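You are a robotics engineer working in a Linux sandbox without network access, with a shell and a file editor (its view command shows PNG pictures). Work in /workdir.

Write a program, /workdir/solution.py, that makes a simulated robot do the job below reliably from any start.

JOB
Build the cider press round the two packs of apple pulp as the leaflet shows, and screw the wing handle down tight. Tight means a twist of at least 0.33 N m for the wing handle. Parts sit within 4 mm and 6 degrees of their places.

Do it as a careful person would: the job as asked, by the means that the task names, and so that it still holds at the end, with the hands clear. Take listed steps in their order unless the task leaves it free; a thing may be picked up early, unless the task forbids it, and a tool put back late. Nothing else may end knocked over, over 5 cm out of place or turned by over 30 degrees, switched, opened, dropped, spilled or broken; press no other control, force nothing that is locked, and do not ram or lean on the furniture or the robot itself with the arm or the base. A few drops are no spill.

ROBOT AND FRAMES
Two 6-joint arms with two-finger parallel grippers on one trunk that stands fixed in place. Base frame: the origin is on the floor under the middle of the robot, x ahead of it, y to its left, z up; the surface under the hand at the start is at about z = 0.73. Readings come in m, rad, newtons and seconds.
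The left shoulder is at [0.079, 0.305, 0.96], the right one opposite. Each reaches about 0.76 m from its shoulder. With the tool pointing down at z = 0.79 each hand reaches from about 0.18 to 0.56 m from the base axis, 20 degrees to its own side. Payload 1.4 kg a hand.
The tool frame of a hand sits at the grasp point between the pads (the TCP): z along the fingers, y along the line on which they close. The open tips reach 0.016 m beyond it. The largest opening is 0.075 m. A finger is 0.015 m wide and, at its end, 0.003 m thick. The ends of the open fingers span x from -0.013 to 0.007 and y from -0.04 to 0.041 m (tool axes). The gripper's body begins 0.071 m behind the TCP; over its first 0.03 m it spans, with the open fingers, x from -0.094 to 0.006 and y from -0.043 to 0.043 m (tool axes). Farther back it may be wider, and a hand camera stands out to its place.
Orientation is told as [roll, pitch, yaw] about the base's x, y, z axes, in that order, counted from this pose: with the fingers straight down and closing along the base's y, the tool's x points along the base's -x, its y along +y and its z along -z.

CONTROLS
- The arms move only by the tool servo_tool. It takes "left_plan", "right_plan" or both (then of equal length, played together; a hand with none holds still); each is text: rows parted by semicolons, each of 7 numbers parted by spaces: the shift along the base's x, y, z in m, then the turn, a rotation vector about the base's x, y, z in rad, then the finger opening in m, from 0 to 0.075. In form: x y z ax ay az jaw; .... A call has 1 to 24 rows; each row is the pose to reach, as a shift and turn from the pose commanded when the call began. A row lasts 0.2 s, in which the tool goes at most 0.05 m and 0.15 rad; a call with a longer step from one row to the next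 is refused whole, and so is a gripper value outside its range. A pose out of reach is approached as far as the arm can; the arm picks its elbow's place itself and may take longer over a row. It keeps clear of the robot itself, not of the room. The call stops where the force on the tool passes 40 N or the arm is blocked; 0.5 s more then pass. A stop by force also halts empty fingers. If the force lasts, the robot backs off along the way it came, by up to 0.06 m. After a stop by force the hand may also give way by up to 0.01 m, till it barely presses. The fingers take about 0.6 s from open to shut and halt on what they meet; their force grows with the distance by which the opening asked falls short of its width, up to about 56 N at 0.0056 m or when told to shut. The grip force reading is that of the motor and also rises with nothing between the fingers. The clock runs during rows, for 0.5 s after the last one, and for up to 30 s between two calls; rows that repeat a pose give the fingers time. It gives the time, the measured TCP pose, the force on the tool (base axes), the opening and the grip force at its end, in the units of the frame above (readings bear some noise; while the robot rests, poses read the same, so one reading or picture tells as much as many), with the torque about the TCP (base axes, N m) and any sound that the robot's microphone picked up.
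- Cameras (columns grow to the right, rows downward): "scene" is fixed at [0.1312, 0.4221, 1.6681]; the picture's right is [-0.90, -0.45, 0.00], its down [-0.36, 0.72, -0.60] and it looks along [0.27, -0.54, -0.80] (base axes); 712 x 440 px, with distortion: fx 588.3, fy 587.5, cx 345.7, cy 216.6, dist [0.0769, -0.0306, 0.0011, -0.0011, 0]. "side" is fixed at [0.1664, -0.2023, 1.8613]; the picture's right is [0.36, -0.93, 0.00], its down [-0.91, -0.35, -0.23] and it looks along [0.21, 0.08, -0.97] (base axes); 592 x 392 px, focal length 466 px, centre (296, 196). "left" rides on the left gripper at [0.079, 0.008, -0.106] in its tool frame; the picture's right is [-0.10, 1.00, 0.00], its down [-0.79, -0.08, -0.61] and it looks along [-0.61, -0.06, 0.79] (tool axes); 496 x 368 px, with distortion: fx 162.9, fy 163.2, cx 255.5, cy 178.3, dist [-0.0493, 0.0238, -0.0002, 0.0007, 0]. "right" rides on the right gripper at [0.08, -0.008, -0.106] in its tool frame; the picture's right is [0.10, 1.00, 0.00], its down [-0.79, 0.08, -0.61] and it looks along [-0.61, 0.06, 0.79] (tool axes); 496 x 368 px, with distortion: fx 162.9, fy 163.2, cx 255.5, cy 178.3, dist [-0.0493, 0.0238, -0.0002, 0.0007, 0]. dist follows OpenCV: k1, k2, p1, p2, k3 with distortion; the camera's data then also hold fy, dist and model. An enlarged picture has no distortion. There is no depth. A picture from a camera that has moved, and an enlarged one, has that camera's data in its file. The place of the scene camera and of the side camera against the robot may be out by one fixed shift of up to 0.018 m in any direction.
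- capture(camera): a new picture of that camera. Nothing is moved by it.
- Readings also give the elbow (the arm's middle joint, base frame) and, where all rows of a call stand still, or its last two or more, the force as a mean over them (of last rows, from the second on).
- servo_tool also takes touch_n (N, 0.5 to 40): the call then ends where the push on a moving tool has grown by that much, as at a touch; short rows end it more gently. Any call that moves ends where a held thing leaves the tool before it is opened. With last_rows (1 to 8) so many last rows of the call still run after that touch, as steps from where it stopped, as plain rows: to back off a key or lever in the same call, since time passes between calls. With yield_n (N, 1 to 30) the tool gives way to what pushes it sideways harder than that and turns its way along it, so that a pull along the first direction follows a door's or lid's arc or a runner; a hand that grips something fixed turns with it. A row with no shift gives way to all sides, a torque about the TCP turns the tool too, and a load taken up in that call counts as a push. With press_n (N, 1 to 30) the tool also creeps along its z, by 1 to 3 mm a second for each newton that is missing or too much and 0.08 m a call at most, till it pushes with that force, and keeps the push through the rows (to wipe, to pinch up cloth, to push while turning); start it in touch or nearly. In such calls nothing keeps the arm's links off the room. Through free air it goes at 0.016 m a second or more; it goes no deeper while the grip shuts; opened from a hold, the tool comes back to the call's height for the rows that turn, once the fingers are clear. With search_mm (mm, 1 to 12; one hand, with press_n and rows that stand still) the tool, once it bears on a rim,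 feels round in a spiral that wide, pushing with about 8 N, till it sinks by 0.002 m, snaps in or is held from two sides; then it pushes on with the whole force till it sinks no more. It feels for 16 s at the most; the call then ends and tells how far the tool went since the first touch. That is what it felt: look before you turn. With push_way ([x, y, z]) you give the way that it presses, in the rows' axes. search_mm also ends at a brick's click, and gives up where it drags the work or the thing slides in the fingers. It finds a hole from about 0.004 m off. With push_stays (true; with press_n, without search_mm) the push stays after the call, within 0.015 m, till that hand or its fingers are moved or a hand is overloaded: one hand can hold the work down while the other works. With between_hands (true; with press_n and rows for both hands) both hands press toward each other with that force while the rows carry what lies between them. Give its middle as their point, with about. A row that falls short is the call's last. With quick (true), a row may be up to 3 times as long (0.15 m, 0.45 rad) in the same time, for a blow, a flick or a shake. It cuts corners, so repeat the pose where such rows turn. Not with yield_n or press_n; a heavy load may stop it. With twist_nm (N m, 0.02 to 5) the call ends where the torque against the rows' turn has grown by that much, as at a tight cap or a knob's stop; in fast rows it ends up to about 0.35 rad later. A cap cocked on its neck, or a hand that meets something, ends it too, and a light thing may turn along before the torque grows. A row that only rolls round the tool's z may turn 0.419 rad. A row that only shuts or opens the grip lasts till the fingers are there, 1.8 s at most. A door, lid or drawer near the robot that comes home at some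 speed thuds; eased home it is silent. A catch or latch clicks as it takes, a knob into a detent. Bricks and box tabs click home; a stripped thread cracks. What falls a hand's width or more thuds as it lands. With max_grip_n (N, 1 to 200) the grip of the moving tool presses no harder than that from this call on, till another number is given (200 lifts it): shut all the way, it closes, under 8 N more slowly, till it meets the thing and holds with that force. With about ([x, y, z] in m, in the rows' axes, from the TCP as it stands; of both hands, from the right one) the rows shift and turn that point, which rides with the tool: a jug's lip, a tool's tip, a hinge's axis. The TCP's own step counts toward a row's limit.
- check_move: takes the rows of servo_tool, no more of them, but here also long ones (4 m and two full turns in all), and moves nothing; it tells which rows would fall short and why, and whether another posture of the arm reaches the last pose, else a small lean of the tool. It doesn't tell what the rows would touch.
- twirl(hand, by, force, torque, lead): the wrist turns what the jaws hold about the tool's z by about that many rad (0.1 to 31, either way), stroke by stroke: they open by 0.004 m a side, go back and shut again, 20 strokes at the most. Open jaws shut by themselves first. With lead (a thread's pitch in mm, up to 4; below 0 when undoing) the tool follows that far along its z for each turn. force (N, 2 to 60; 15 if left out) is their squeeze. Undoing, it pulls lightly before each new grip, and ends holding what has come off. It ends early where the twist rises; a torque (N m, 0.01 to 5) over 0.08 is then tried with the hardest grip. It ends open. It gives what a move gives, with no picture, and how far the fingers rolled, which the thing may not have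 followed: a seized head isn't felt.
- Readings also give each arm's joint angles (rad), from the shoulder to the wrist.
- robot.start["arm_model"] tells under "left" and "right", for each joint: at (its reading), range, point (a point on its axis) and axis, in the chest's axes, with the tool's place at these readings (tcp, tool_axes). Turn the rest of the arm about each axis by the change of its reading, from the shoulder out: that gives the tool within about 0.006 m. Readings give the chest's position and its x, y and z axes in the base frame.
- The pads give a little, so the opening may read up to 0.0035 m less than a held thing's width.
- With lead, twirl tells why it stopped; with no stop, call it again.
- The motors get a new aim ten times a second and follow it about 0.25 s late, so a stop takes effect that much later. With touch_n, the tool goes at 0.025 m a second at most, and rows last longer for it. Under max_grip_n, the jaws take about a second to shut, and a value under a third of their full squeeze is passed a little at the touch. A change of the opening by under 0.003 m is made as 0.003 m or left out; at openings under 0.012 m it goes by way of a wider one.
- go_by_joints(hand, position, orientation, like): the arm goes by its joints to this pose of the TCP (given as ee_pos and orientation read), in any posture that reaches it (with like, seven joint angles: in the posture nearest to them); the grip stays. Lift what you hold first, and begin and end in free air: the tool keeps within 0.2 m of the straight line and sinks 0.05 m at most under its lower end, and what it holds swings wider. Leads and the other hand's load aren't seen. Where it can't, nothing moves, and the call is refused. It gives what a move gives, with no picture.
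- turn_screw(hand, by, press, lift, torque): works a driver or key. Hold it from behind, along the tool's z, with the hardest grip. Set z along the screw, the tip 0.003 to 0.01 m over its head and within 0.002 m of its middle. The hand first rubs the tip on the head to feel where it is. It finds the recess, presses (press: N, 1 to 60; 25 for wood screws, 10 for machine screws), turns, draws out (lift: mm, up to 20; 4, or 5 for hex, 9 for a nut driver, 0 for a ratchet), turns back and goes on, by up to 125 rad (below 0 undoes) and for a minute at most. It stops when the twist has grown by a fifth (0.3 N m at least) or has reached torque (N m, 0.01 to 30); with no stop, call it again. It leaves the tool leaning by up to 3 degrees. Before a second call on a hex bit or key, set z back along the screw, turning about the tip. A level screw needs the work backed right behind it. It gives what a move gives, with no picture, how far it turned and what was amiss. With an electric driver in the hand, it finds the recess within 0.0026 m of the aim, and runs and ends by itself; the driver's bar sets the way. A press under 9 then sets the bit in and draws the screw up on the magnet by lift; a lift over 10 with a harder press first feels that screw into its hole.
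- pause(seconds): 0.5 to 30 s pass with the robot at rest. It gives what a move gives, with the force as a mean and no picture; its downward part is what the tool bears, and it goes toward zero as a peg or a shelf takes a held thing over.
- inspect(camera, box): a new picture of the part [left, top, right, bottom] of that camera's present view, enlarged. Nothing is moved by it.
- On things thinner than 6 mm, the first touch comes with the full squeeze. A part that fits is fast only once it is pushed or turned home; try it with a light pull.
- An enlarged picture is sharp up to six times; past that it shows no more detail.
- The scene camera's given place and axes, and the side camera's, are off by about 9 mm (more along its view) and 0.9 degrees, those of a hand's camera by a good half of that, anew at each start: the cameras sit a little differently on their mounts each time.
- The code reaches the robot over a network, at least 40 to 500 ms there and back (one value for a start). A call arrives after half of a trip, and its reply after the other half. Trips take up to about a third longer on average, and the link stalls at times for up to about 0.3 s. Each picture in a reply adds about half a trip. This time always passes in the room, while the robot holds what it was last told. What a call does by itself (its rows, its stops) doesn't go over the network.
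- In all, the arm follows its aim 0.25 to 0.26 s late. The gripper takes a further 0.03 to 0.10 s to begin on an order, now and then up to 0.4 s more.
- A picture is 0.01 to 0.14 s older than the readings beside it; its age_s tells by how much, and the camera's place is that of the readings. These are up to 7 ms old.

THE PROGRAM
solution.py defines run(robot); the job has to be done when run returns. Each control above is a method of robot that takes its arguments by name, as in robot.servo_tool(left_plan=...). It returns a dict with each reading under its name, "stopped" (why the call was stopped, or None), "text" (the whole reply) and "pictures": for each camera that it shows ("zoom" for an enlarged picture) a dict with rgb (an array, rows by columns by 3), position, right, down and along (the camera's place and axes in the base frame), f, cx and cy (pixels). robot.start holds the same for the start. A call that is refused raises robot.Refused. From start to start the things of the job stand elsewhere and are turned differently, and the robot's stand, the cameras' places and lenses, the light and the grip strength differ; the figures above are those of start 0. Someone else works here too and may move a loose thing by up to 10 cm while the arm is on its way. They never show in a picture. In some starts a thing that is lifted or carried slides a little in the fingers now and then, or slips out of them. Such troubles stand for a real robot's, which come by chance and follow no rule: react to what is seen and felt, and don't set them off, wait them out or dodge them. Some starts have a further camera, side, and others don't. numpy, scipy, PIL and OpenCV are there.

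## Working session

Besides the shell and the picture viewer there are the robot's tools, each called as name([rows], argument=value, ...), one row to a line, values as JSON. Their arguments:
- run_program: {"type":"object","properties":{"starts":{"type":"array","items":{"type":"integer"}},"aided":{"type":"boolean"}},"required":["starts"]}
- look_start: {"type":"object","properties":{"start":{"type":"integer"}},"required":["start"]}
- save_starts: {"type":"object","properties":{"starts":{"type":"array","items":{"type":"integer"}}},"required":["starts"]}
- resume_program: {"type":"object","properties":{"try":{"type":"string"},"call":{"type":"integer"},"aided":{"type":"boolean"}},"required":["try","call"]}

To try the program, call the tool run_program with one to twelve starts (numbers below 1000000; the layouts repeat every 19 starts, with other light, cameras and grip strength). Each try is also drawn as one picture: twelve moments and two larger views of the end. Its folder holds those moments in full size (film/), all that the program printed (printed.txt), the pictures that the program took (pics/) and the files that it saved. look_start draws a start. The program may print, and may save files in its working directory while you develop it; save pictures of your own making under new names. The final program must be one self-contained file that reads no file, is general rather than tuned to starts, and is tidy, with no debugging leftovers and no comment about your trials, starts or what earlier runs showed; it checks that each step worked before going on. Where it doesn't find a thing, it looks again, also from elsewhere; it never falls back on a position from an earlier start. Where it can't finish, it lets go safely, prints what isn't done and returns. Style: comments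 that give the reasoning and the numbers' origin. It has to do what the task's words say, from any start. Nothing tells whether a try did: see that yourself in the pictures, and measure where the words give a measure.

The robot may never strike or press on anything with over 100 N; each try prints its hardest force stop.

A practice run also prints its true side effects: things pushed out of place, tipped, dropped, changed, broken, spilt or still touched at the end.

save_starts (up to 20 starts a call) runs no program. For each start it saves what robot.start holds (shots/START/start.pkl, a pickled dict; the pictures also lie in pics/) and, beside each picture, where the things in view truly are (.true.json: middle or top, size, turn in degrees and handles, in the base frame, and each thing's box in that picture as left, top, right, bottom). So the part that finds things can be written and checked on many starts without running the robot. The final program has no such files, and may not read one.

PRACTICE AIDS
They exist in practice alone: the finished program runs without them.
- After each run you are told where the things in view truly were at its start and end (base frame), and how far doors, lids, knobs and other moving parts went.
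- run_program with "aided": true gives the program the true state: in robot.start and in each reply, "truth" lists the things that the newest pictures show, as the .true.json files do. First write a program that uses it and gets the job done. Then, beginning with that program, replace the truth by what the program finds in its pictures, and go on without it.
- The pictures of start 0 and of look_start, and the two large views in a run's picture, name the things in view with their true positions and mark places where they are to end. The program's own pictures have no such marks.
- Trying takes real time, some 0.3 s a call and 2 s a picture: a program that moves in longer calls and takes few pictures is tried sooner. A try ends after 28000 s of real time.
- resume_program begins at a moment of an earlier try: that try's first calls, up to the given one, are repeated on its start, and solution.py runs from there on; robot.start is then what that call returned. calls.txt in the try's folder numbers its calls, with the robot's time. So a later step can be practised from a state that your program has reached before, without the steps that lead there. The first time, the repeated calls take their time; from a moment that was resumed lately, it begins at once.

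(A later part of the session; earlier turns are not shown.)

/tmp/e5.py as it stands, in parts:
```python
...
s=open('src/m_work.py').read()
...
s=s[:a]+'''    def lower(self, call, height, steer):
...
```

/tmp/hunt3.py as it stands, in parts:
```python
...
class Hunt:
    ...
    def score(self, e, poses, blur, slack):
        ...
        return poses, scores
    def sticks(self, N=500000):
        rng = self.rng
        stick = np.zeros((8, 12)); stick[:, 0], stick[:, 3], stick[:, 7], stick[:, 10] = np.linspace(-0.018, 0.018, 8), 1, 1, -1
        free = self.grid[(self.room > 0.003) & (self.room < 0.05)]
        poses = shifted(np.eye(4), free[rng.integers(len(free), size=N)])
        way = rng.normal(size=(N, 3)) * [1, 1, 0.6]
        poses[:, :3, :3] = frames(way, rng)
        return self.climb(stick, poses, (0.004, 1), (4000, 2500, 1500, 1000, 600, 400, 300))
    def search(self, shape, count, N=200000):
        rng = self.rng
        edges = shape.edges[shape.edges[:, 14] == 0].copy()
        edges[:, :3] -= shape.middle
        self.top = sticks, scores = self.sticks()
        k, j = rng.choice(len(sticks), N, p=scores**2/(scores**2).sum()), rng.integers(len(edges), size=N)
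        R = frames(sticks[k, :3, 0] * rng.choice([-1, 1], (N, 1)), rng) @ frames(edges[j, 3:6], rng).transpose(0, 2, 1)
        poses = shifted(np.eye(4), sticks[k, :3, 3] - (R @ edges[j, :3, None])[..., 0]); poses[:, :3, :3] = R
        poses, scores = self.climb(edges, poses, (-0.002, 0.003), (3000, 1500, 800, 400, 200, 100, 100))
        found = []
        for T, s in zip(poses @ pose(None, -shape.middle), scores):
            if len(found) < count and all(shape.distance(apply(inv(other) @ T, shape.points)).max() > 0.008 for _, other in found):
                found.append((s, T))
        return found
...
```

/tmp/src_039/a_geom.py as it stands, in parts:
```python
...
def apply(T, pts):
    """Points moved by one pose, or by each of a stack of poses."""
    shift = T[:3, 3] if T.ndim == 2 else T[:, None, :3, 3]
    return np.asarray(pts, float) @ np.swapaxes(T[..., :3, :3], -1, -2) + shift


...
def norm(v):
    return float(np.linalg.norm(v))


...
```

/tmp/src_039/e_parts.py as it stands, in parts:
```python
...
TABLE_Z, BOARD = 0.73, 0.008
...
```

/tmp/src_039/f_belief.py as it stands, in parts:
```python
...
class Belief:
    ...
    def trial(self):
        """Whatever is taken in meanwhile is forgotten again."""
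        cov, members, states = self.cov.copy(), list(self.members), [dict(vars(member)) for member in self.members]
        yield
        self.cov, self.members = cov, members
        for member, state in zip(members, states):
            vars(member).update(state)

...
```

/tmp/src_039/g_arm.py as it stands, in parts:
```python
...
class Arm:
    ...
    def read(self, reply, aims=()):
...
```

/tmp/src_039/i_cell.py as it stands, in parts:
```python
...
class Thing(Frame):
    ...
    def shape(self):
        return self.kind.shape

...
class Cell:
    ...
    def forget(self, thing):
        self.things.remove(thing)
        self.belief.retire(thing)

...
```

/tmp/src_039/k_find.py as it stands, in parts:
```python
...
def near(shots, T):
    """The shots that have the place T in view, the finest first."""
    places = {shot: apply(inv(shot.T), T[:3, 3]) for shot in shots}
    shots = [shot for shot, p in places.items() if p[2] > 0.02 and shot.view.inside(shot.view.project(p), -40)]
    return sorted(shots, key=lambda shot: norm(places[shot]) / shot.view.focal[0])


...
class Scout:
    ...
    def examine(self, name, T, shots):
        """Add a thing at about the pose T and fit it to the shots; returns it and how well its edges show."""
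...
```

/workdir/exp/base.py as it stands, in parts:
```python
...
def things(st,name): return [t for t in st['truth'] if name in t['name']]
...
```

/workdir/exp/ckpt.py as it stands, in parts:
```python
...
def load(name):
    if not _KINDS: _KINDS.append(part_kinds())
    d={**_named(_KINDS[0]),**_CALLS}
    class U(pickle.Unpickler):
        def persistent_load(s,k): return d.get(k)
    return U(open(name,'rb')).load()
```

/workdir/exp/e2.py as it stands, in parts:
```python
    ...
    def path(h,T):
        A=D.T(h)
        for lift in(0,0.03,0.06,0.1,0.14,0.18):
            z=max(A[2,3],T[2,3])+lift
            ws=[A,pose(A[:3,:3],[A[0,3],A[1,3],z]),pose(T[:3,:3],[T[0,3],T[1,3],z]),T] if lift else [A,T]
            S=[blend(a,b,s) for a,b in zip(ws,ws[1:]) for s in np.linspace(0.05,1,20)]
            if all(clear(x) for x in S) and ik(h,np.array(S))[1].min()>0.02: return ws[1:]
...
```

```bash
cd /workdir; cat src/i_cell.py; cat mk.sh
```

```text
# ------------------------------------------------------------- the workplace
class Thing(Frame):
    def __init__(self, belief, kind, parent, local, spread):
        super().__init__(belief, parent, local, spread)
        self.kind, self.fitted = kind, False

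    @property
    def shape(self):
        return self.kind.shape

    @property
    def name(self):
        return self.kind.name

    @property
    def middle(self):
        return apply(self.T, self.shape.middle)


class Cell:
    """The robot, its cameras and the things before it, as far as they are known."""

    def __init__(self, robot):
        self.robot, self.belief, self.kinds = robot, Belief(), part_kinds()
        self.arms = {hand: Arm(robot, self.belief, hand) for hand in SIDE}
        self.cameras = {name: Camera(self.belief, name, picture, self.arms.get(name))
                        for name, picture in robot.start["pictures"].items()}
        self.things, self.pan = [], None
        # The table, and the plate and post of the robot's own stand.
        self.fixtures = [(box_shape(0.17, 1.2, -1.2, 1.2, 0.6, TABLE_Z, step=0.5), np.eye(4)),
                         (box_shape(-0.2, 0.168, -0.428, 0.428, 0.8, 0.883, step=0.02), np.eye(4)),
                         (box_shape(-0.17, -0.07, -0.05, 0.05, 0.875, 1.7, step=0.03), np.eye(4))]

    def add(self, kind, parent, local, spread):
        self.things.append(Thing(self.belief, self.kinds[kind], parent, local, spread))
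        return self.things[-1]

    def forget(self, thing):
        self.things.remove(thing)
        self.belief.retire(thing)

    def other(self, arm):
        return next(a for a in self.arms.values() if a is not arm)

    def boards(self):
        return [t for t in self.things if t.name in ("board", "rack", "full rack")]

    def front(self):
        """The table begins at about this x: 50 to 70 mm before the boards."""
        return min((apply(t.T, t.shape.corners)[:, 0].min() for t in self.boards()), default=0.24) - 0.06

    def screens(self, camera, but=None):
        """All that may hide something from a camera or in a shot, in its frame."""
        bodies = [(t.shape, t.T) for t in self.things if t is not but and not isinstance(t.parent, Arm)]
        bodies += camera.robot_then if isinstance(camera, Shot) else self.robot_before(camera)
        to_camera = inv(camera.T)
        return [(shape, to_camera @ T) for shape, T, *owner in bodies + self.fixtures[1:3] if owner != [but]]

    def robot_before(self, camera):
        """The arms and what they hold, but for the camera's own housing."""
        bodies = [(arm.held.shape, arm.held.T, arm.held) for arm in self.arms.values() if arm.held]
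        for arm in self.arms.values():
            bodies += [body for body in arm.bodies() if not (arm is camera.parent and body[0] is STALK)]
        return bodies

    def hidden(self, camera, pts):
        """Which of the points the arms hide from a camera, or hid in a shot."""
        rays = pts - camera.T[:3, 3]
        ranges = np.linalg.norm(rays, axis=1)
        bodies = camera.robot_then if isinstance(camera, Shot) else self.robot_before(camera)
        depths = [shape.depth(apply(inv(T), camera.T[:3, 3]), rays / ranges[:, None] @ T[:3, :3]) for shape, T, *_ in bodies]
        return np.min(depths, 0) < ranges

    def shoot(self, camera, pts=None):
        """Take a picture, enlarged round the points if there are any; None if they are out of view."""
        if pts is None:
            reply = self.robot.capture(camera=camera.name)
        elif box := camera.box_round(pts):
            reply = self.robot.inspect(camera=camera.name, box=box)
        else:
            return None
        return Shot(camera, next(iter(reply["pictures"].values())), self.robot_before(camera))

    def try_fit(self, shot, thing):
        """Fit a thing to a shot; None if too little of it would be in view."""
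        X, screens = inv(shot.T) @ thing.T, self.screens(shot, thing)
        outline = Outline(shot.view, thing.shape, X, screens)
        if outline.share.sum() < 3:
            return None
        prior = self.belief.spread(thing, shot) + np.diag(spread6(0.3, 0.1) ** 2)
        fit = match(shot.view, outline, X, prior, thing.kind.rough)
        if np.abs(apply(fit.pose, thing.shape.corners) - apply(X, thing.shape.corners)).max() > 0.006:
            # So far from where it was expected, other edges of it are in view.
            outline = Outline(shot.view, thing.shape, fit.pose, screens)
            if outline.share.sum() >= 3:
                fit = Fit(shot.view, outline, X, prior, thing.kind.rough, twist_of(inv(X) @ fit.pose), [3, 2, 1])
        fit.good = fit.quality > (0.5 if thing.name == "pan" else 0.4) and fit.surprise < 40
        return fit

    def track(self, shot, thing):
        """Fit a thing to a shot, and take the result in if it is good."""
        fit = self.try_fit(shot, thing)
        if fit and fit.good:
            self.belief.fuse(thing, shot, fit.pose, fit.info, fit.pull)
        return fit

    def reconcile(self, thing, shots):
        """Track a thing in all the shots, beginning with the one whose fit the others bear out best; returns the fits."""
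        def fits(order):
            return [fit for shot in order if (fit := self.track(shot, thing))]

        def merit(order):
            with self.belief.trial():
                return sum(fit.merit for fit in fits(order))

        return fits(max((shots[k:] + shots[:k] for k in range(len(shots))), key=merit, default=[]))

    @contextlib.contextmanager
    def all_views(self, pts, marks):
        """Shots of the points from every camera, each with the `marks` tracked in it."""
        shots = [shot for camera in self.cameras.values() if (shot := self.shoot(camera, pts))]
        for shot, mark in itertools.product(shots, marks):
            self.track(shot, mark)
        yield shots
        for shot in shots:
            self.belief.retire(shot)

    def choose_turn(self, thing, shots, turns):
        """Turn a thing about its z by the one of `turns` (degrees) in which it suits the shots best."""
        def merit(T):
            thing.local = T
            return sum(fit.merit for shot in shots if (fit := self.try_fit(shot, thing)))

        thing.local = max([thing.local @ pose(rz(a * DEG)) for a in turns], key=merit)

    def look(self, camera, things, pts=None):
        """Take a picture round `pts` (or round the things) and track the things in turn."""
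        shot = self.shoot(camera, np.vstack([apply(t.T, t.shape.points) for t in things]) if pts is None else pts)
        if shot is None:
            return {}
        fits = {thing: self.track(shot, thing) for thing in things}
        self.belief.retire(shot)
        return {thing: fit for thing, fit in fits.items() if fit}

    def measure(self, thing, base, point, enough):
        """Look from the cameras that tell most, till `point` of a thing is known against `base` to `enough` (m).

        Returns the fits of the thing.
        """
        near = apply(base.T, base.shape.points) if isinstance(base, Thing) else np.zeros((0, 3))
        near = near[np.linalg.norm(near - apply(thing.T, point), axis=1) < 0.07]
        pts = np.vstack([apply(thing.T, thing.shape.points), near])
        things = [t for t in (base, thing) if isinstance(t, Thing)]
        cameras, fits = list(self.cameras.values()), []

        def doubt(cov):
            H = adjoint(pose(None, -point)) @ self.belief.relation(thing, base)
            spread = H @ cov @ H.T
            return math.sqrt(np.trace(spread[:3, :3]) + 0.025 ** 2 * np.trace(spread[3:, 3:]))

        def promise(camera):
            box, cov = camera.box_round(pts), self.belief.cov
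            for t in things if box else ():
                X = inv(camera.T) @ t.T
                outline = Outline(camera.lens.enlarged(box), t.shape, X, self.screens(camera, t), 150)
                if outline.share.sum() >= 3:
                    H, info = self.belief.relation(t, camera), outline.promise(X, t.kind.rough)
                    PH = cov @ H.T
                    cov = cov - PH @ np.linalg.solve(np.eye(6) + info @ H @ PH, info) @ PH.T
            return doubt(cov)

        while cameras and len(fits) < 3:
            now, outlook = doubt(self.belief.cov), [promise(camera) for camera in cameras]
            # A fit to the wrong edges may pass as good, but hardly twice, and never as very good.
            sure = sum(1 + (fit.quality > 0.55) for fit in fits if fit.good) >= 2
            if sure and (now < enough or min(outlook) > 0.88 * now):
                break
            fit = self.look(cameras.pop(int(np.argmin(outlook))), things, pts).get(thing)
            fits += [fit] if fit else []
        return fits

    def find_fingers(self, arm):
        """A hand's camera sits some millimetres off its given place: measure that on the fingers."""
        camera, jaws = self.cameras[arm.hand], finger_shape([1, -1], arm.opening)
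        shot = self.shoot(camera, apply(arm.T, jaws.edges[jaws.edges[:, 14] < 2, :3]))
        self.belief.retire(shot)
        X = inv(camera.T) @ arm.T
        prior = self.belief.spread(arm, camera) + np.diag(spread6(0.3, 0.1) ** 2)
        fit = match(shot.view, Outline(shot.view, jaws, X), X, prior, 0.0004)
        if fit.quality > 0.45:
            self.belief.fuse(arm, camera, fit.pose, fit.info, fit.pull)
        return fit.quality > 0.45

    def obstacles(self, arm=None, skip=()):
        """What `arm` must keep clear of; with no arm, all that stays where it is."""
        bodies = [(t.shape, t.T) for t in self.things if t not in skip and not isinstance(t.parent, Arm)]
        if arm:
            other = self.other(arm)
            bodies += other.bodies() + ([(other.held.shape, other.held.T)] if other.held else [])
        return bodies + self.fixtures
#!/bin/bash
# mk.sh exp/eX.py : development build ; mk.sh final : the real thing
cd /workdir
if [ "$1" = final ]; then cat src/*.py > solution.py; else cat src/*.py exp/dev.py exp/wbase.py "$@" > solution.py; fi
python3 -m py_compile solution.py
```

```bash
cd /workdir; cat src/l_plan.py; sed -n 120,242p src/e_parts.py
```

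```text
# ------------------------------------------------------------------ planning
STRETCH = 0.25    # rad of reserve; with less, the arm is so nearly stretched that it pushes hard for a small error


class Seat:
    """Where a part belongs, as a pose in the pan's frame.

    `entry` is the height over that pose at which the part meets what guides it,
    and `drops` are the heights from which it may be let go.
    """

    def __init__(self, name, z, entry, drops, yaw=0.0, out=0.0):
        self.name, self.entry, self.drops = name, entry, drops
        self.local = pose(rz(yaw), rz(yaw) @ [out, 0, z])
        # It arrives over its place, and a little farther out if it has to stand beside something.
        self.aside = 0.012 * self.local[:3, 0] * (name in ("pack", "stave", "plate"))
        self.rise = 0.014 + (SPINDLE_TOP - z if name == "hoop" else entry)


def leaflet_steps():
    """The seats of the leaflet's steps 2 to 8. Heights follow from stacking the parts on the pan's floor."""
    walls, hoop, plates = SLOT_TOP - PAN_FLOOR, PAN_FLOOR + STAVE[2] - HOOP_LIP, PAN_FLOOR + PACK_H
    block = plates + PLATE_H
    collar = block + BLOCK_H
    return [[Seat("pack", PAN_FLOOR, walls, [0.001, 0.005], a) for a in (0, math.pi)],
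            [Seat("stave", PAN_FLOOR, walls, [0.001, 0.005, 0.009], (k + 0.5) * math.pi / 4, SLOT_R) for k in range(8)],
            [Seat("hoop", hoop, HOOP_LIP, [0.001, 0.005])],
            [Seat("plate", plates, hoop + HOOP_H - plates, [0.001, 0.006, 0.012], a) for a in (0, math.pi)],
            [Seat("block", block, SPINDLE_TOP - block, [0.001, 0.008, 0.016])],
            [Seat("collar", collar, SPINDLE_TOP - collar, [0.001, 0.008, 0.016])],
            [Seat("wing", SPINDLE_TOP - 0.005, 0.005, [0.0])]]


def tightness(gaps):
    """The cost of passing that close to something; the hands are known to about a millimetre."""
    return np.where(gaps > 0.001, 2 * (1 - gaps / 0.008) ** 2, np.inf)


class Station:
    """A place where a part is taken or left, and what each arm's grips cost there.

    The part has the pose `local` in `base` (None: the base frame), or any of its
    `turns` from there. It comes and goes by way of the shift `lift`, and may be
    let go from the heights `drops`; at the height `entry` it meets what guides it. At
    first only the arm's reach is reckoned with; `examine` then tells what the obstacles leave.
    """

    def __init__(self, thing, base, local, obstacles, lift, drops=(0.0,), tolls=0.0, turns=None, entry=0.0, seat=None):
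        self.thing, self.base, self.local, self.entry, self.seat = thing, base, local, entry, seat
        self.obstacles, self.lift, self.drops = obstacles, lift, drops
        self.turns = thing.kind.turns if turns is None else turns
        self.tolls = np.broadcast_to(tolls, len(self.turns))
        self.tools, self.widths, self.tables, self.ways = thing.kind.tools, thing.kind.widths, {}, {}

    def as_held(self, arm):
        """The call of an arm that has the part in its fingers already; None if that grip won't do here."""
        station = copy.copy(self)
        station.tools, station.widths = inv(self.thing.local)[None], np.array([arm.opening + 0.001])
        station.tables, station.ways = {}, {}
        station.examine(arm)
        return Call(station, arm, 0) if np.isfinite(station.costs(arm)[0]) else None

    @property
    def T(self):
        return self.base.T @ self.local if self.base else self.local

    def table(self, arm):
        """The costs [turn, grip]."""
        if arm not in self.tables:
            tools = (self.T @ self.turns)[:, None] @ self.tools
            reserve = np.minimum(arm.solve(tools)[1], arm.solve(shifted(tools, self.lift))[1])
            reserve[tools[..., 2, 2] > 0.3] = 0
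            costs = 2 * np.maximum(1 - reserve / 0.35, 0) ** 2 + 20 * np.maximum(0.15 - reserve, 0) + self.tolls[:, None]
            self.tables[arm] = np.where(reserve > 0.05, costs, np.inf)
        return self.tables[arm]

    def costs(self, arm):
        # The obstacles are likely to add something.
        return self.table(arm).min(0) + 0.4 * (arm not in self.ways)

    def examine(self, arm):
        """Find for each grip the best opening, height of release and way off, and what they cost."""
        table = self.table(arm)
        turn, grip = np.nonzero(np.isfinite(table))
        tools, widths = self.T @ self.turns[turn] @ self.tools[grip], self.widths[grip]

        def cost_of(rows, shifts, openings, part_stays=True):
            costs, parts = np.zeros(len(rows)), self.T @ self.turns[turn[rows]]
            for shift in shifts:
                q, reserve = arm.solve(shifted(tools[rows], shift))
                costs[reserve < 0.03] = np.inf
                if (left := np.isfinite(costs)).any():
                    gaps = arm.room(q[left], openings[left], self.obstacles, 0.008)
                    for shape, poses in hand_bodies(arm.tool_at(q[left]), openings[left]) * part_stays:
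                        gaps = np.minimum(gaps, clearance(shape, poses, self.thing.shape, parts[left], 0.008))
                    costs[left] = np.maximum(costs[left], tightness(gaps))
            return costs

        best, drop, opening = np.full(len(grip), np.inf), np.zeros(len(grip)), widths.copy()
        rows = np.arange(len(grip))
        rows = rows[np.isfinite(cost_of(rows, [self.drops[-1] * UP], widths + 0.007))]
        for height, (spare, extra) in itertools.product(self.drops, ((0.022, 0), (0.013, 0.1), (0.007, 0.2))):
            todo = rows[best[rows] > extra + 60 * height]
            wide = np.minimum(widths[todo] + spare, 0.075)
            costs = cost_of(todo, [height * UP], wide) + extra + 60 * height
            better = costs < best[todo]
            best[todo[better]], drop[todo[better]], opening[todo[better]] = costs[better], height, wide[better]
        best[rows] += 0.5 * cost_of(rows, [self.lift[2] * UP / 2, self.lift], widths[rows], False)
        # Open fingers come and go along themselves, or from above.
        passage, off = np.full(len(grip), np.inf), np.zeros((len(grip), 3))
        for extra, way in ((0, -0.05 * tools[:, :3, 2]), (0.15, np.tile(0.045 * UP, (len(grip), 1)))):
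            todo = np.nonzero(np.isfinite(best) & (passage > extra))[0]
            low = drop[todo, None] * UP
            costs = 0.5 * cost_of(todo, [low + s * way[todo] for s in (0.25, 0.55, 1)], opening[todo]) + extra
            better = todo[costs < passage[todo]]
            passage[todo], off[better] = np.minimum(costs, passage[todo]), way[better]
        table[turn, grip] += best + passage
        self.ways[arm] = {key: way for key, *way in zip(zip(turn, grip), drop, opening, off)}


def screwed(T, axis, angles):
    """The pose or poses T, turned down the thread round the point `axis` by each of the angles."""
    return np.array([shifted(turned(np.eye(4), -a * UP, axis), -PITCH * a / (2 * math.pi) * UP) @ T for a in angles])


class Thread(Station):
    """A place of the wing handle on the spindle; a grip is the better the farther the arm can follow it round."""

    def table(self, arm):
        if arm not in self.tables:
            table, tools = super().table(arm), (self.T @ self.turns)[:, None] @ self.tools
            free = arm.solve(screwed(tools, self.T[:3, 3], np.arange(0, 91, 15) * DEG))[1] > STRETCH
            table += np.tensordot([3, 2, 1, 0.5, 0.4, 0.2, 0.2], 1 - np.cumprod(free, 0), 1)
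        return self.tables[arm]


class Call:
    """An arm's call at a station with one of the part's grips."""

    def __init__(self, station, arm, grip):
        turn = station.table(arm)[:, grip].argmin()
        self.station, self.arm, self.turn = station, arm, station.turns[turn]
        self.grip, self.width, self.cost = station.tools[grip], station.widths[grip], station.costs(arm)[grip]
        self.drop, self.opening, self.off = station.ways[arm][turn, grip]

    @property
    def T(self):
        """The part's pose."""
        return self.station.T @ self.turn

    def tool(self, shift):
        """The tool's pose with the part, as it is held, at `shift` from its place."""
        return shifted(self.T, shift) @ inv(self.station.thing.local)

    def height(self):
        return self.station.thing.middle[2] - apply(self.T, self.station.thing.shape.middle)[2]

    def postures(self):
        """The arm's postures at the station, lifted from it, and clear of it."""
        return self.arm.solve(shifted(self.T @ self.grip, [np.zeros(3), self.station.lift, self.off, self.off + 0.05 * UP]))[0]


def lift_of(cell, thing, T):
    """The shift that frees a part at the pose T: from the ground, from a groove or slot, or from the spindle."""
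    place = apply(inv(cell.pan.T), T[:3, 3])
    if thing.name in ("hoop", "block", "collar", "wing") and norm(place[:2]) < 0.05:
        return UP * max(0.025, SPINDLE_TOP + 0.014 - place[2])
    return UP * (0.04 if thing.name == "stave" else 0.025)


def fallen(thing):
    return tilt_of(thing.T) > 35 * DEG


def source(cell, thing):
    """The station at which a thing now is; of one that has fallen over, either end may come out on top."""
    turns = thing.kind.alike if fallen(thing) else None
    return Station(thing, thing, np.eye(4), cell.obstacles(skip=[thing]), lift_of(cell, thing, thing.T), turns=turns)


def goal(cell, thing, seat, obstacles, leeway=False):
    lift = seat.rise * UP + cell.pan.T[:3, :3] @ seat.aside
    sort, turns, tolls = Station, None, 0.0
    if seat.name == "wing":
        sort, turns = Thread, cell.kinds["collar"].turns
    if seat.name == "pack" and leeway:
        # The play round a pack allows a small turn and lean, which bring the wrist 2 cm nearer.
        leans = [(0, 0), (0, 3.5), (0, -3.5), (2, 3.5), (2, -3.5)]
        turns = np.array([turned(np.eye(4), [0, -lean * DEG, yaw * DEG], [0.025, 0, 0.06]) for lean, yaw in leans])
        tolls = [0, 1, 1, 1.5, 1.5]
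    return sort(thing, cell.pan, seat.local, obstacles, lift, seat.drops, tolls, turns, seat.entry, seat)


def level_places(cell, kind, up, span):
    """Poses, each with its base, in which a part rests wholly on a board, or on the table between the boards."""
    shape, rest, places = kind.shape, resting(kind.shape, up), []
    corners = np.vstack([apply(board.T, board.shape.corners)[:, :2] for board in cell.boards()])
    spots = level_grid((cell.front(), corners[:, 1].min()), corners.max(0), 0.015).reshape(-1, 2)
    for yaw in np.arange(0, span, 30):
        T = shifted(pose(rz(yaw * DEG)) @ rest, np.c_[spots, np.full(len(spots), TABLE_Z)])
        feet = apply(T, shape.points[apply(rest, shape.points)[:, 2] < 0.004])
        beyond = [(np.abs(apply(inv(board.T), feet))[..., :2] - board.shape.high[:2]).max(2) for board in cell.boards()]
        places.append((cell.pan, T[(np.min(beyond, (0, 2)) > 0.01) & (feet[..., 0].min(1) > cell.front() + 0.025)]))
        for board, out in zip(cell.boards(), beyond):
            # The wide hoop stands firmly even with a part of it over the edge.
            on = shifted(T[out.max(1) < (0.03 if kind.name == "hoop" else -0.003)], (board.T[2, 3] + BOARD - TABLE_Z) * UP)
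            places.append((board, on[clearance(shape, shifted(on, 0.012 * UP), board.shape, board.T, 0.01) >= 0.01]))
    return places


def rests(cell, thing, obstacles, up=UP, drops=(0.001,)):
    """Stations at which a part may be left with its direction `up` upward; staves stand only in the rack's grooves."""
    turns = thing.kind.alike[up @ thing.kind.alike[:, :3, :3] @ up > 0.999]
    if grooved := up is UP and thing.name == "stave":
        rack = next(t for t in cell.boards() if t.name == "rack")
        places = [(rack, shifted(rack.T, [rack.T[:3, :3] @ [x, y, BOARD] for y in (-0.055, -0.02, 0.02, 0.055)])) for x in GROOVES]
    else:
        places = level_places(cell, thing.kind, up, 360 / len(turns))
    ground = [t.shape for t in cell.boards()] + [cell.fixtures[0][0]]
    stations, loose = [], [(shape, T) for shape, T in obstacles if shape not in ground]
    for base, poses in places:
        gaps = room([(thing.shape, poses)], loose, 0.03) if len(poses) else np.zeros(0)
        # The roomiest ones, some way apart.
        while len(gaps) and gaps.max() > 0.01:
            T = poses[gaps.argmax()]
            lift = lift_of(cell, thing, T)
            stations.append(Station(thing, base, inv(base.T) @ T, obstacles, lift, drops, 1.2, turns, RAIL_H * grooved))
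            gaps[np.linalg.norm(poses[:, :3, 3] - T[:3, 3], axis=1) < (0.02 if grooved else 0.06)] = 0
    return stations


def cheapest(arms, starts, between, ends, stops):
    """The cheapest way from one of `starts` to one of `ends`, by up to `stops` of the stations `between`.

    Returns its cost and its legs (station, station, arm, grip).
    """
    grips = starts[0].thing.kind.costs
    reached, best = [(0.0, [], station) for station in starts], (np.inf, [])
    for _ in range(stops + 1):
        onward = {}
        for arm in arms:
            leaving = np.array([cost + station.costs(arm) for cost, _, station in reached])
            first, held = leaving.argmin(0), leaving.min(0) + grips
            for station in between + ends:
                costs = held + station.costs(arm)
                grip = costs.argmin()
                if costs[grip] < onward.get(station, (np.inf,))[0]:
                    _, legs, before = reached[first[grip]]
                    onward[station] = costs[grip], legs + [(before, station, arm, grip)]
        best = min([best] + [onward[end] for end in ends if end in onward], key=lambda way: way[0])
        if not (reached := [(*onward[station], station) for station in between if station in onward]):
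            break
    return best


def best_way(cell, things, seat):
    """The cost and the legs of the best way to bring one of the things to a seat."""
    arms, best = list(cell.arms.values()), (np.inf, [])
    # Unless it is settled which of them goes, each stays in the way.
    obstacles = cell.obstacles(skip=things * (len(things) == 1))
    starts = [source(cell, thing) for thing in things]
    for stops in (0, 2):
        ends = [goal(cell, things[0], seat, obstacles, leeway=stops > 0)]
        between = rests(cell, things[0], obstacles) if stops else []
        if stops and len(things) == 1 and fallen(things[0]):
            # It may first have to be laid down again, turned another way.
            up = things[0].T[2, :3]
            between += rests(cell, things[0], obstacles, np.sign(up) * (np.abs(up) == np.abs(up).max()), (0.002, 0.007))
        for _ in range(60):
            cost, legs = cheapest(arms, starts, between, ends, stops)
            unsure = [(station, arm) for *stations, arm, _ in legs for station in stations if arm not in station.ways]
            if not unsure:
                best = cost, legs
                break
            station, arm = min(unsure, key=lambda one: one[0] in between)
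            station.examine(arm)
        # Setting down costs more than this.
        if best[0] < 3.5:
            break
    return best


def plan(cell, things, seat):
    """The next leg, as two calls, on the way of one of the things to a seat."""
    _, legs = best_way(cell, things, seat)
    if not legs and len(things) > 1:
        _, legs = min((best_way(cell, [thing], seat) for thing in things), key=lambda way: way[0])
    if not legs:
        raise Trouble(f"no grip will bring a {seat.name} to its place")
    first, second, arm, grip = legs[0]
    second.thing = first.thing
    return Call(first, arm, grip), Call(second, arm, grip)


def stave_order(cell, seats):
    """The last stave must go where there is room between all the others, and so on backward."""
    stave = next(t for t in cell.things if t.name == "stave" and not t.fitted)
    order, left = [], list(seats)
    while left:
        costs = []
        for seat in left:
            others = [(stave.shape, cell.pan.T @ other.local) for other in left if other is not seat]
            station = goal(cell, stave, seat, cell.obstacles() + others)
            for arm in cell.arms.values():
                station.examine(arm)
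            costs.append(min((station.costs(arm) + stave.kind.costs).min() for arm in cell.arms.values()))
        easy = [left[k] for k in np.argsort(costs) if costs[k] <= min(costs) + 0.5]
        order, left = easy[::-1] + order, [seat for seat in left if seat not in easy]
    return order
              (-12, -27.7, 7, 6.7), (9, -12.1, 5.5, 4.2), (16, -6, 5, 3.2)]
    for side in sides:
        rings = [np.c_[oblong(back, front, *sorted(side * (np.array([0.5, thick]) + 500 * opening))), [z] * 4] / 1000
                 for z, back, front, thick in layers]
        for pair in zip(rings, rings[1:]):
            s.loft(pair)
    # No edge shows where two layers meet, and near its root the finger is only roughly of this shape.
    x, z, level = s.edges[:, 0], s.edges[:, 2], np.abs(s.edges[:, 5]) < 0.01
    s.edges[(level & (z < 0.015)) | (z < -0.045) | ((z < -0.024) & (x < 0)), 14] = 2
    return s.done()


def palm_shape():
    """The gripper's body and motor, in the tool's frame."""
    s = Shape(0.006)
    s.prism(oblong(-0.092, 0.008, -0.044, 0.044), -0.084, -0.057)
    s.cylinder(0.030, -0.2, -0.084, centre=(-TOOL_OFF, 0))
    return s.done()


def stalk_shape():
    """The hand's camera on its stalk, in the tool's frame."""
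    s = Shape(0.006)
    s.prism(oblong(-0.02, 0.066, -0.016, 0.016), -0.125, -0.1)
    s.prism(oblong(0.064, 0.101, -0.024, 0.024), -0.131, -0.092)
    return s.done()


FINGERS, PALM, STALK = {side: finger_shape([side]) for side in (1, -1)}, palm_shape(), stalk_shape()
# Boxes round the upper arm, the forearm and the wrist, each with the joint whose frame it rides in.
LIMBS = [(1, box_shape(-0.035, 0.035, -0.045, 0.045, 0.04, UPPER + 0.04, step=0.015)),
         (2, box_shape(-0.04, FORE + 0.035, -0.04, 0.04, 0.015, FORE_UP + 0.035, step=0.015)),
         (3, box_shape(-0.04, 0.08, -0.036, 0.036, -WRIST - 0.035, 0.035, step=0.012))]

SHOULDER = Shape(0.01)
SHOULDER.cylinder(0.058, -0.085, 0.04, centre=(0.01, 0))
SHOULDER.done()
# The palm, the camera and the limbs are known less well than the fingers, and count as that much larger.
MARGINS = {PALM: 0.002, STALK: 0.003, **{shape: 0.006 for _, shape in LIMBS}}


def hand_bodies(tool, opening):
    """Shapes and poses of the two fingers, the palm and the camera."""
    across = tool[..., :3, 1] * np.asarray(opening)[..., None] / 2
    return [(FINGERS[side], shifted(tool, side * across)) for side in FINGERS] + [(PALM, tool), (STALK, tool)]


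def pinches(points, axis, width, cost=0.0, step=7.5):
    """Grips at `points` that close along `axis`, which is level or upright, coming from every direction round it."""
    grips = []
    for point in np.array(points, float).reshape(-1, 3) / 1000:
        for angle in np.arange(-180, 180, step) * DEG:
            along = rot(np.multiply(axis, angle)) @ ([1, 0, 0] if axis[2] else -UP)
            # The middle of a pad's flat end lies 6 mm beyond the TCP.
            grips.append((pose(np.c_[np.cross(axis, along), axis, along], point - 0.006 * along), width / 1000, cost))
    return grips


class Kind:
    """A sort of part: its shape, the turns that leave it looking the same, and the ways to hold it.

    `rough` is how closely its outline follows the model, and `flips` tells if it is the same upside down.
    """

    def __init__(self, name, shape, symmetry=1, grips=(), rough=0.0003, flips=False):
        self.name, self.shape, self.rough = name, shape, rough
        self.turns = self.alike = np.array([pose(rz(2 * math.pi * k / symmetry)) for k in range(symmetry)])
        if flips:
            self.alike = np.vstack([self.turns, self.turns @ turned(np.eye(4), [math.pi, 0, 0], shape.middle * UP)])
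        if grips:
            tools, widths, costs = map(np.array, zip(*grips))
            gaps = [clearance(body, poses, shape, np.eye(4), 0.003) for body, poses in hand_bodies(tools, widths + 0.006)]
            free = np.min(gaps, 0) > 0.0015
            self.tools, self.widths, self.costs = tools[free], widths[free], costs[free]

    def mistrust(self, tool):
        """Make a grip that has failed, and those within 20 degrees of it, dearer."""
        self.costs[(self.tools[:, :3, :3] * tool[:3, :3]).sum((1, 2)) > 1 + 2 * math.cos(20 * DEG)] += 0.3


def part_kinds():
    """Points are in mm in the part's frame; a grip costs more the less firmly it holds."""
    x, y = np.eye(3)[:2]
    stave, pack, hoop, plate, block, collar, wing = ([] for _ in range(7))
    for z, cost in ((111, 1.0), (106, 0.4), (98, 0.1), (85, 0.1), (65, 0.2), (48, 0.3)):
        stave += pinches([0, 0, z], y, 42, cost + 0.3) + pinches([0, 0, z], x, 11, cost)
        stave += pinches([[0, -12, z], [0, 12, z]], x, 11, cost + 0.3, 15)
    hoop += pinches([0, 65.4, 32], y, 5.3) + pinches([0, 65.4, 32], -y, 5.3)
    for sign in (1, -1):
        for off, width, cost in ((0, 40, 0), (10, 39.7, 0.1), (17, 38.5, 0.4), (23, 37, 1.0)):
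            for side in {off, -off}:
                pack += pinches([[8.2 + width / 2, side, z] for z in (84, 74, 55)], sign * x, width, cost)
        for off, cost in ((0, 0), (11, 0.2), (21, 0.5)):
            plate += pinches([[29, side, 28] for side in {off, -off}], sign * x, 15.6, cost)
        plate += pinches([29, 0, 28], sign * y, 59.6, 0.2)
    for off, cost in ((0, 0), (14, 0.2), (28, 0.6)):
        block += pinches([[side, 0, 15] for side in {off, -off}], y, 36, cost)
    for z, cost in ((10, 0), (12, 0.2), (14, 0.6)):
        collar += pinches([0, 0, z], y, 38, cost)
    for a in range(-40, 41, 10):
        wing += pinches([0, 0, 16], rz(a * DEG) @ x, 30, abs(a) / 50) + pinches([0, 0, 22], rz(a * DEG) @ x, 30, 0.2 + abs(a) / 50)
    wing += pinches([[0, 30, 22], [0, -30, 22]], x, 11, 0.5)
    # The rest are for parts that have fallen over. What lies flat leaves room only for the very fingertips.
    stave += pinches([[side, 0, z] for side in (-9, -6, 6, 9) for z in (95, 70)], y, 42, 1.2, 15)
    for sign in (1, -1):
        block += pinches([[side, up, 12] for side in (-24, 24) for up in (-8, 8)], sign * UP, 24, 1.2, 15)
        collar += pinches([[0, 17, 7], [0, -17, 7]], sign * UP, 14, 1.2, 15)
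        wing += pinches([[up, side, 21.5] for side in (-32, 32) for up in (-3, 3)], sign * UP, 17, 1.2)
        # On its round side a pack leaves room under its edge only, so the tips take it aslant to the flat side.
        for slant, side in itertools.product((22, 30), (1, -1)):
            across = rz(side * slant * DEG) @ x
            middle = [39.5, side * 27.6, 0] - 15.65 / across[0] * across + 10 * side * np.cross(UP, across)
            pack += pinches([middle + z * UP for z in (60, 74)], sign * across, 31.3 / across[0] + 1, slant / 15)
    return {kind.name: kind for kind in (
        Kind("pan", pan_shape()), Kind("leaflet", leaflet_shape(), rough=0.002),
        Kind("board", board_shape(), rough=0.0006), Kind("rack", board_shape(GROOVES), rough=0.0006),
        Kind("full rack", board_shape(GROOVES, RACK_PLACES), rough=0.0008),
        Kind("stave", stave_shape(), 2, stave, flips=True), Kind("pack", pack_shape(), 1, pack, 0.0015, flips=True),
        Kind("hoop", hoop_shape(), 2, hoop), Kind("plate", plate_shape(), 1, plate),
        Kind("block", block_shape(), 2, block, flips=True), Kind("collar", collar_shape(), 24, collar, flips=True),
        Kind("wing", wing_shape(), 2, wing))}
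```

```bash
cd /workdir; cat > /tmp/h2.py <<'EOF'
import sys,time; sys.path.insert(0,'/workdir')
from devlib import *
exec(open('/tmp/hunt3.py').read().replace('def sticks(self, N=500000):','def sticks(self, half, N=500000):').replace('np.linspace(-0.018, 0.018, 8)','np.linspace(-half, half, 8)').replace('self.sticks()','self.sticks(min(0.018,0.3*shape.radius))'))
for n in sys.argv[1:]:
    for kind in ['pack','hoop','plate','block','collar','wing','stave']:
        sc,shots=load('drops/survey_%s.pkl'%n); c=sc.cell; del c.fixtures[3:]
        th=[t for t in c.things if t.name==kind][-1]; T0=th.T.copy(); c.forget(th)
        sh=th.shape; m=apply(T0,sh.middle)+[0.03,-0.04,0]; t=time.time()
        ss=near(shots,T0)[:6]
        H=Hunt(c,ss,[m[0]-.19,m[1]-.19,TABLE_Z-0.01],[m[0]+.19,m[1]+.19,TABLE_Z+0.17]); t1=time.time()
        F=H.search(sh,6); t2=time.time(); out=[]
        edges = sh.edges[sh.edges[:, 14] == 0]
        for s_,T in F+[(-1,T0)]:
            with c.belief.trial():
                th,q=sc.examine(kind,T,ss); out.append((q,s_,th.T,H.score(edges,th.T[None],1.2,(-0.002,0.003))[0])); c.things.remove(th)
        print(n,kind,len(ss),'r%.3f'%sh.radius,'%.0f+%.0f+%.0fs'%(t1-t,t2-t1,time.time()-t2),'true q%.2f %.3f'%(out[-1][0],out[-1][3]))
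        out=sorted(out[:-1],key=lambda o:-o[0]-o[3])
        for q,s_,T,s2 in out[:3]: print('    q%.2f %.3f %.3f'%(q,s_,s2),'off %.0f mm'%(1000*norm(apply(T,sh.middle)-apply(T0,sh.middle))),np.round(T[2,:3],2),flush=True)
EOF
nohup python3 /tmp/h2.py 1 2 3 5 > /tmp/h2.log 2>&1 &
./mk.sh final; sed -n 1,207p src/c_shape.py
```

```text
# -------------------------------------------------------------------- shapes
class Convex:
    """The points with normals @ x <= offsets, and within `radius` of an upright axis if given."""

    def __init__(self, normals, offsets, radius=None, centre=(0, 0)):
        self.normals, self.offsets = np.array(normals, float), np.array(offsets, float)
        self.radius, self.centre = radius, np.array(centre, float)

    def span(self, origin, rays):
        """Where the rays origin + t * rays go in and come out."""
        along = rays @ self.normals.T
        along = np.where(np.abs(along) < 1e-12, 1e-12, along)
        t = (self.offsets - self.normals @ origin) / along
        enter, leave = np.where(along < 0, t, -1e9).max(1), np.where(along > 0, t, 1e9).min(1)
        if self.radius:
            o, d = origin[:2] - self.centre, rays[:, :2]
            a, b = (d * d).sum(1) + 1e-15, d @ o
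            root = np.sqrt(np.maximum(b * b - a * (o @ o - self.radius ** 2), 0))
            enter, leave = np.maximum(enter, (-b - root) / a), np.minimum(leave, (-b + root) / a)
        return enter, leave

    def distance(self, pts):
        """Signed distance of points, a lower bound near the corners."""
        d = (pts @ self.normals.T - self.offsets).max(-1)
        if self.radius:
            d = np.maximum(d, np.linalg.norm(pts[..., :2] - self.centre, axis=-1) - self.radius)
        return d


def slab(z0, z1, radius=None, centre=(0, 0)):
    return Convex([-UP, UP], [-z0, z1], radius, centre)


def oblong(x0, x1, y0, y1, yaw=0.0):
    return np.array([[x0, y0], [x1, y0], [x1, y1], [x0, y1]]) @ rz(yaw)[:2, :2].T


def bow(radius, flat, z, facets):
    """Corners of the part of a circle beyond x = flat."""
    a = np.linspace(-1, 1, facets + 1) * math.acos(flat / radius)
    return np.c_[radius * np.cos(a), radius * np.sin(a), np.full(len(a), z)]


class Shape:
    """A part as solids (each less an optional hollow) and as samples of its edges.

    An edge sample is a row of: point, tangent, the normals of its two faces,
    the radius to which the edge is rounded, the number of its stretch, and how it
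    shows: 0 always, 1 only as a contour, 2 never.
    """

    def __init__(self, step=0.002):
        self.step = step
        self.solids, self.barrels, self.edges = [], [], np.zeros((0, 15))

    def add_edge(self, pts, tangent, n1, n2, bevel, soft=0):
        rows = np.zeros((len(pts), 15))
        rows[:, 0:3], rows[:, 3:6], rows[:, 6:9], rows[:, 9:12] = pts, tangent, n1, n2
        # Samples share a number, and so their errors, in stretches of about 20 mm.
        stretch = np.arange(len(pts)) * max(1, round(len(pts) * self.step / 0.02)) // len(pts)
        rows[:, 12], rows[:, 13], rows[:, 14] = bevel, len(self.edges) + stretch, soft
        self.edges = np.vstack([self.edges, rows])

    def line(self, a, b, n1, n2, bevel=0.0, soft=0):
        a, b = np.array(a, float), np.array(b, float)
        n = max(1, int(norm(b - a) / self.step + 0.137))
        self.add_edge(a + np.outer((np.arange(n) + 0.5) / n, b - a), unit(b - a), n1, n2, bevel, soft)

    def arc(self, radius, z, face, side=1, bevel=0.0, centre=(0, 0)):
        n = max(16, int(2 * math.pi * radius / self.step + 0.137))
        a = 2 * math.pi * (np.arange(n) + 0.5) / n
        out = np.c_[np.cos(a), np.sin(a), np.zeros(n)]
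        self.add_edge(radius * out + [*centre, z], np.cross(UP, out), side * out, face * UP, bevel)

    def walls(self, outline, z0, z1, bevel=0.0, side=1, edges="tbv"):
        """Top, bottom and vertical edges of an upright prism; returns the prism."""
        pts = np.c_[outline, np.zeros(len(outline))]
        normals = [unit(np.cross(b - a, UP)) for a, b in zip(pts, np.roll(pts, -1, 0))]
        for k, (a, b) in enumerate(zip(pts, np.roll(pts, -1, 0))):
            n, before = side * normals[k], side * normals[k - 1]
            if "t" in edges:
                self.line(a + z1 * UP, b + z1 * UP, n, UP, bevel)
            if "b" in edges:
                self.line(a + z0 * UP, b + z0 * UP, n, -UP, bevel)
            if "v" in edges:
                self.line(a + z0 * UP, a + z1 * UP, n, before, bevel)
        return Convex(normals + [-UP, UP], [n @ a for n, a in zip(normals, pts)] + [-z0, z1])

    def prism(self, outline, z0, z1, bevel=0.0, edges="tbv", hollow=None):
        self.solids.append((self.walls(outline, z0, z1, bevel, 1, edges), hollow))

    def bore(self, radius, z0, z1, bevel=0.0, edges="tb"):
        for key, z, face in (("t", z1, 1), ("b", z0, -1)):
            if key in edges:
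                self.arc(radius, z, face, -1, bevel)
        return slab(z0 - 1e-4, z1 + 1e-4, radius)

    def cylinder(self, radius, z0, z1, bevel=0.0, edges="tbv", hollow=None, centre=(0, 0)):
        for key, z, face in (("t", z1, 1), ("b", z0, -1)):
            if key in edges:
                self.arc(radius, z, face, 1, bevel, centre)
        if "v" in edges:
            self.barrels.append((radius, z0 + bevel, z1 - bevel, centre))
        self.solids.append((slab(z0, z1, radius, centre), hollow))

    def loft(self, rings, bevel=0.0, crease=0.8):
        """A convex body through rings of corners (anticlockwise about the way they are stacked).

        Edges whose faces meet at less than `crease` rad count only as contours.
        """
        rings = np.array(rings, float)
        after = np.roll(rings, -1, 1)
        sides = np.cross(after[1:] - rings[:-1], rings[1:] - after[:-1])
        sides /= np.linalg.norm(sides, axis=2, keepdims=True)
        ends = [sign * unit(np.cross(rings[k], after[k]).sum(0)) for sign, k in ((-1, 0), (1, -1))]
        for i, j in np.ndindex(rings.shape[:2]):
            below = sides[i - 1, j] if i else ends[0]
            above = sides[i, j] if i < len(sides) else ends[1]
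            edges = [(after[i, j], below, above)]
            if i < len(sides):
                edges.append((rings[i + 1, j], sides[i, j], sides[i, j - 1]))
            for end, n1, n2 in edges:
                self.line(rings[i, j], end, n1, n2, bevel, n1 @ n2 > math.cos(crease))
        normals = np.vstack([sides.reshape(-1, 3), ends])
        self.solids.append((Convex(normals, (rings.reshape(-1, 3) @ normals.T).max(0)), None))

    def done(self):
        """Work out the bounding box and the points by which contact is tested."""
        pts = [self.edges[:, :3]]
        for radius, z0, z1, centre in self.barrels:
            n = max(6, int(2 * math.pi * radius / 0.012))
            a, z = np.meshgrid(2 * math.pi * np.arange(n) / n, np.arange(z0, z1, 0.005))
            pts.append(np.c_[radius * np.cos(a.ravel()) + centre[0], radius * np.sin(a.ravel()) + centre[1], z.ravel()])
        pts = np.vstack(pts)
        self.low, self.high = pts.min(0), pts.max(0)
        self.middle, self.radius = (self.low + self.high) / 2, norm(self.high - self.low) / 2
        self.corners = np.array([np.where(k, self.high, self.low) for k in np.ndindex(2, 2, 2)])
        self.points = pts[np.unique(np.round(pts / max(0.004, self.step)), axis=0, return_index=True)[1]]
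        return self

    def outline(self, eye):
        """The edge samples that face the eye: points, tangents, edge numbers, the points before rounding."""
        e = self.edges
        ray = e[:, :3] - eye
        front1, front2 = (ray * e[:, 6:9]).sum(1) < 0, (ray * e[:, 9:12]).sum(1) < 0
        contour = front1 != front2
        # A rounded edge shows its contour, or its highlight, a little inside the sharp corner.
        middle = e[:, 6:9] + e[:, 9:12]
        out = np.where(contour[:, None], np.cross(ray, e[:, 3:6]), middle)
        out *= (np.where((out * middle).sum(1) < 0, -1, 1) / (np.linalg.norm(out, axis=1) + 1e-12))[:, None]
        inset = middle / np.maximum(1 + (e[:, 6:9] * e[:, 9:12]).sum(1), 0.3)[:, None]
        seen = (contour & (e[:, 14] < 2)) | (front1 & (e[:, 14] == 0))
        parts = [np.c_[e[:, :3] + e[:, 12:13] * (out - inset), e[:, 3:6], e[:, 13], e[:, :3]][seen]]
        for k, (radius, z0, z1, centre) in enumerate(self.barrels):
            to_eye = eye[:2] - centre
            n = max(1, int((z1 - z0) / self.step + 0.137))
            for side in (-1, 1):
                a = math.atan2(to_eye[1], to_eye[0]) + side * math.acos(min(1, radius / (norm(to_eye) + 1e-9)))
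                x, y = centre[0] + radius * math.cos(a), centre[1] + radius * math.sin(a)
                rows = np.tile([x, y, 0, 0, 0, 1, -100.0 * (2 * k + 1 + (side > 0)), x, y, 0], (n, 1))
                rows[:, 2] = rows[:, 9] = z0 + (z1 - z0) * (np.arange(n) + 0.5) / n
                parts.append(rows)
        rows = np.vstack(parts)
        return rows[:, :3], rows[:, 3:6], rows[:, 6], rows[:, 7:]

    def depth(self, origin, rays, graze=0.0):
        """First t at which each of the unit rays is inside the part for longer than `graze`."""
        first = np.full(len(rays), 1e9)
        to_middle = self.middle - origin
        near = np.nonzero(to_middle @ to_middle - (rays @ to_middle) ** 2 < self.radius ** 2)[0]
        for solid, hollow in self.solids if len(near) else ():
            enter, leave = solid.span(origin, rays[near])
            enter = np.maximum(enter, 0)
            if hollow is not None:
                h0, h1 = hollow.span(origin, rays[near])
                enter = np.where((h0 <= enter + graze) & (h1 > enter), h1, enter)
            first[near] = np.where(leave - enter > graze, np.minimum(first[near], enter), first[near])
        return first

    def distance(self, pts):
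        d = np.full(pts.shape[:-1], 1e9)
        for solid, hollow in self.solids:
            ds = solid.distance(pts)
            d = np.minimum(d, ds if hollow is None else np.maximum(ds, -hollow.distance(pts)))
        return d


def clearance(a, poses_a, b, poses_b, cap):
    """The gap between two shapes, up to `cap`, for each pair of poses [n, 4, 4] or [4, 4]."""
    a_in_b = (inv(poses_b) @ poses_a).reshape(-1, 4, 4)
    gaps = np.full(len(a_in_b), cap)
    sides = ((a, b, a_in_b), (b, a, inv(a_in_b)))
    near = np.ones(len(gaps), bool)
    for one, other, T in sides:
        box = apply(T, one.corners)
        near &= ((box.min(1) < other.high + cap) & (box.max(1) > other.low - cap)).all(1)
    near = np.nonzero(near)[0]
    for chunk in np.array_split(near, len(near) // 200 + 1) if len(near) else ():
        for one, other, T in sides:
            pts = apply(T[chunk], one.points)
            k, j = np.nonzero(((pts > other.low - cap) & (pts < other.high + cap)).all(2))
            np.minimum.at(gaps, chunk[k], other.distance(pts[k, j]))
    return gaps
```

run_program(starts=[39])

```text
start 39: the program ran to its end; ended at 838 s after 486 calls; force stops 0; side effects: none; picture: runs/040_start39/film.png
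truly, at the start (base frame, m): press pan middle [0.422, -0.007, 0.838], turned -80.0 degrees; oak stave middle [0.565, 0.328, 0.796], turned -91.0 degrees; oak stave middle [0.564, 0.238, 0.796], turned -91.0 degrees; oak stave middle [0.51, 0.328, 0.796], turned -91.0 degrees; oak stave middle [0.509, 0.238, 0.796], turned -91.0 degrees; oak stave middle [0.455, 0.329, 0.796], turned -91.0 degrees; oak stave middle [0.454, 0.239, 0.796], turned -91.0 degrees; oak stave middle [0.4, 0.329, 0.796], turned -91.0 degrees; oak stave middle [0.399, 0.239, 0.796], turned -91.0 degrees; pack of apple pulp middle [0.327, 0.394, 0.786], turned 158.0 degrees; half round plate middle [0.398, -0.256, 0.757], turned -87.0 degrees; pack of apple pulp middle [0.324, 0.204, 0.786], turned 127.0 degrees; half round plate middle [0.405, -0.368, 0.757], turned -87.0 degrees; basket hoop middle [0.513, -0.275, 0.759], turned -87.0 degrees; bridge block middle [0.537, -0.387, 0.751], turned -87.0 degrees; thrust collar middle [0.297, -0.377, 0.745], turned -26.0 degrees
truly, at the end (base frame, m): press pan middle [0.422, -0.007, 0.838], turned -80.0 degrees; oak stave middle [0.383, -0.038, 0.817], turned -57.0 degrees; oak stave middle [0.486, 0.029, 0.817], turned -57.0 degrees; oak stave middle [0.495, -0.018, 0.817], turned 78.0 degrees; oak stave middle [0.447, 0.055, 0.817], turned -12.0 degrees; oak stave middle [0.374, 0.009, 0.817], turned -103.0 degrees; oak stave middle [0.401, 0.047, 0.817], turned -147.0 degrees; oak stave middle [0.421, -0.064, 0.817], turned 168.0 degrees; oak stave middle [0.468, -0.057, 0.818], turned -147.0 degrees; pack of apple pulp middle [0.406, -0.01, 0.807], turned 100.0 degrees; half round plate middle [0.398, -0.256, 0.757], turned -87.0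 degrees; pack of apple pulp middle [0.463, -0.001, 0.807], turned -81.0 degrees; half round plate middle [0.463, -0.004, 0.872], turned -80.0 degrees; basket hoop middle [0.433, -0.007, 0.882], turned -80.0 degrees; bridge block middle [0.537, -0.387, 0.751], turned -87.0 degrees; thrust collar middle [0.297, -0.377, 0.745], turned -25.0 degrees
Stopped, as no grip will bring a plate to its place. Not done: plate, block, collar, wing
```

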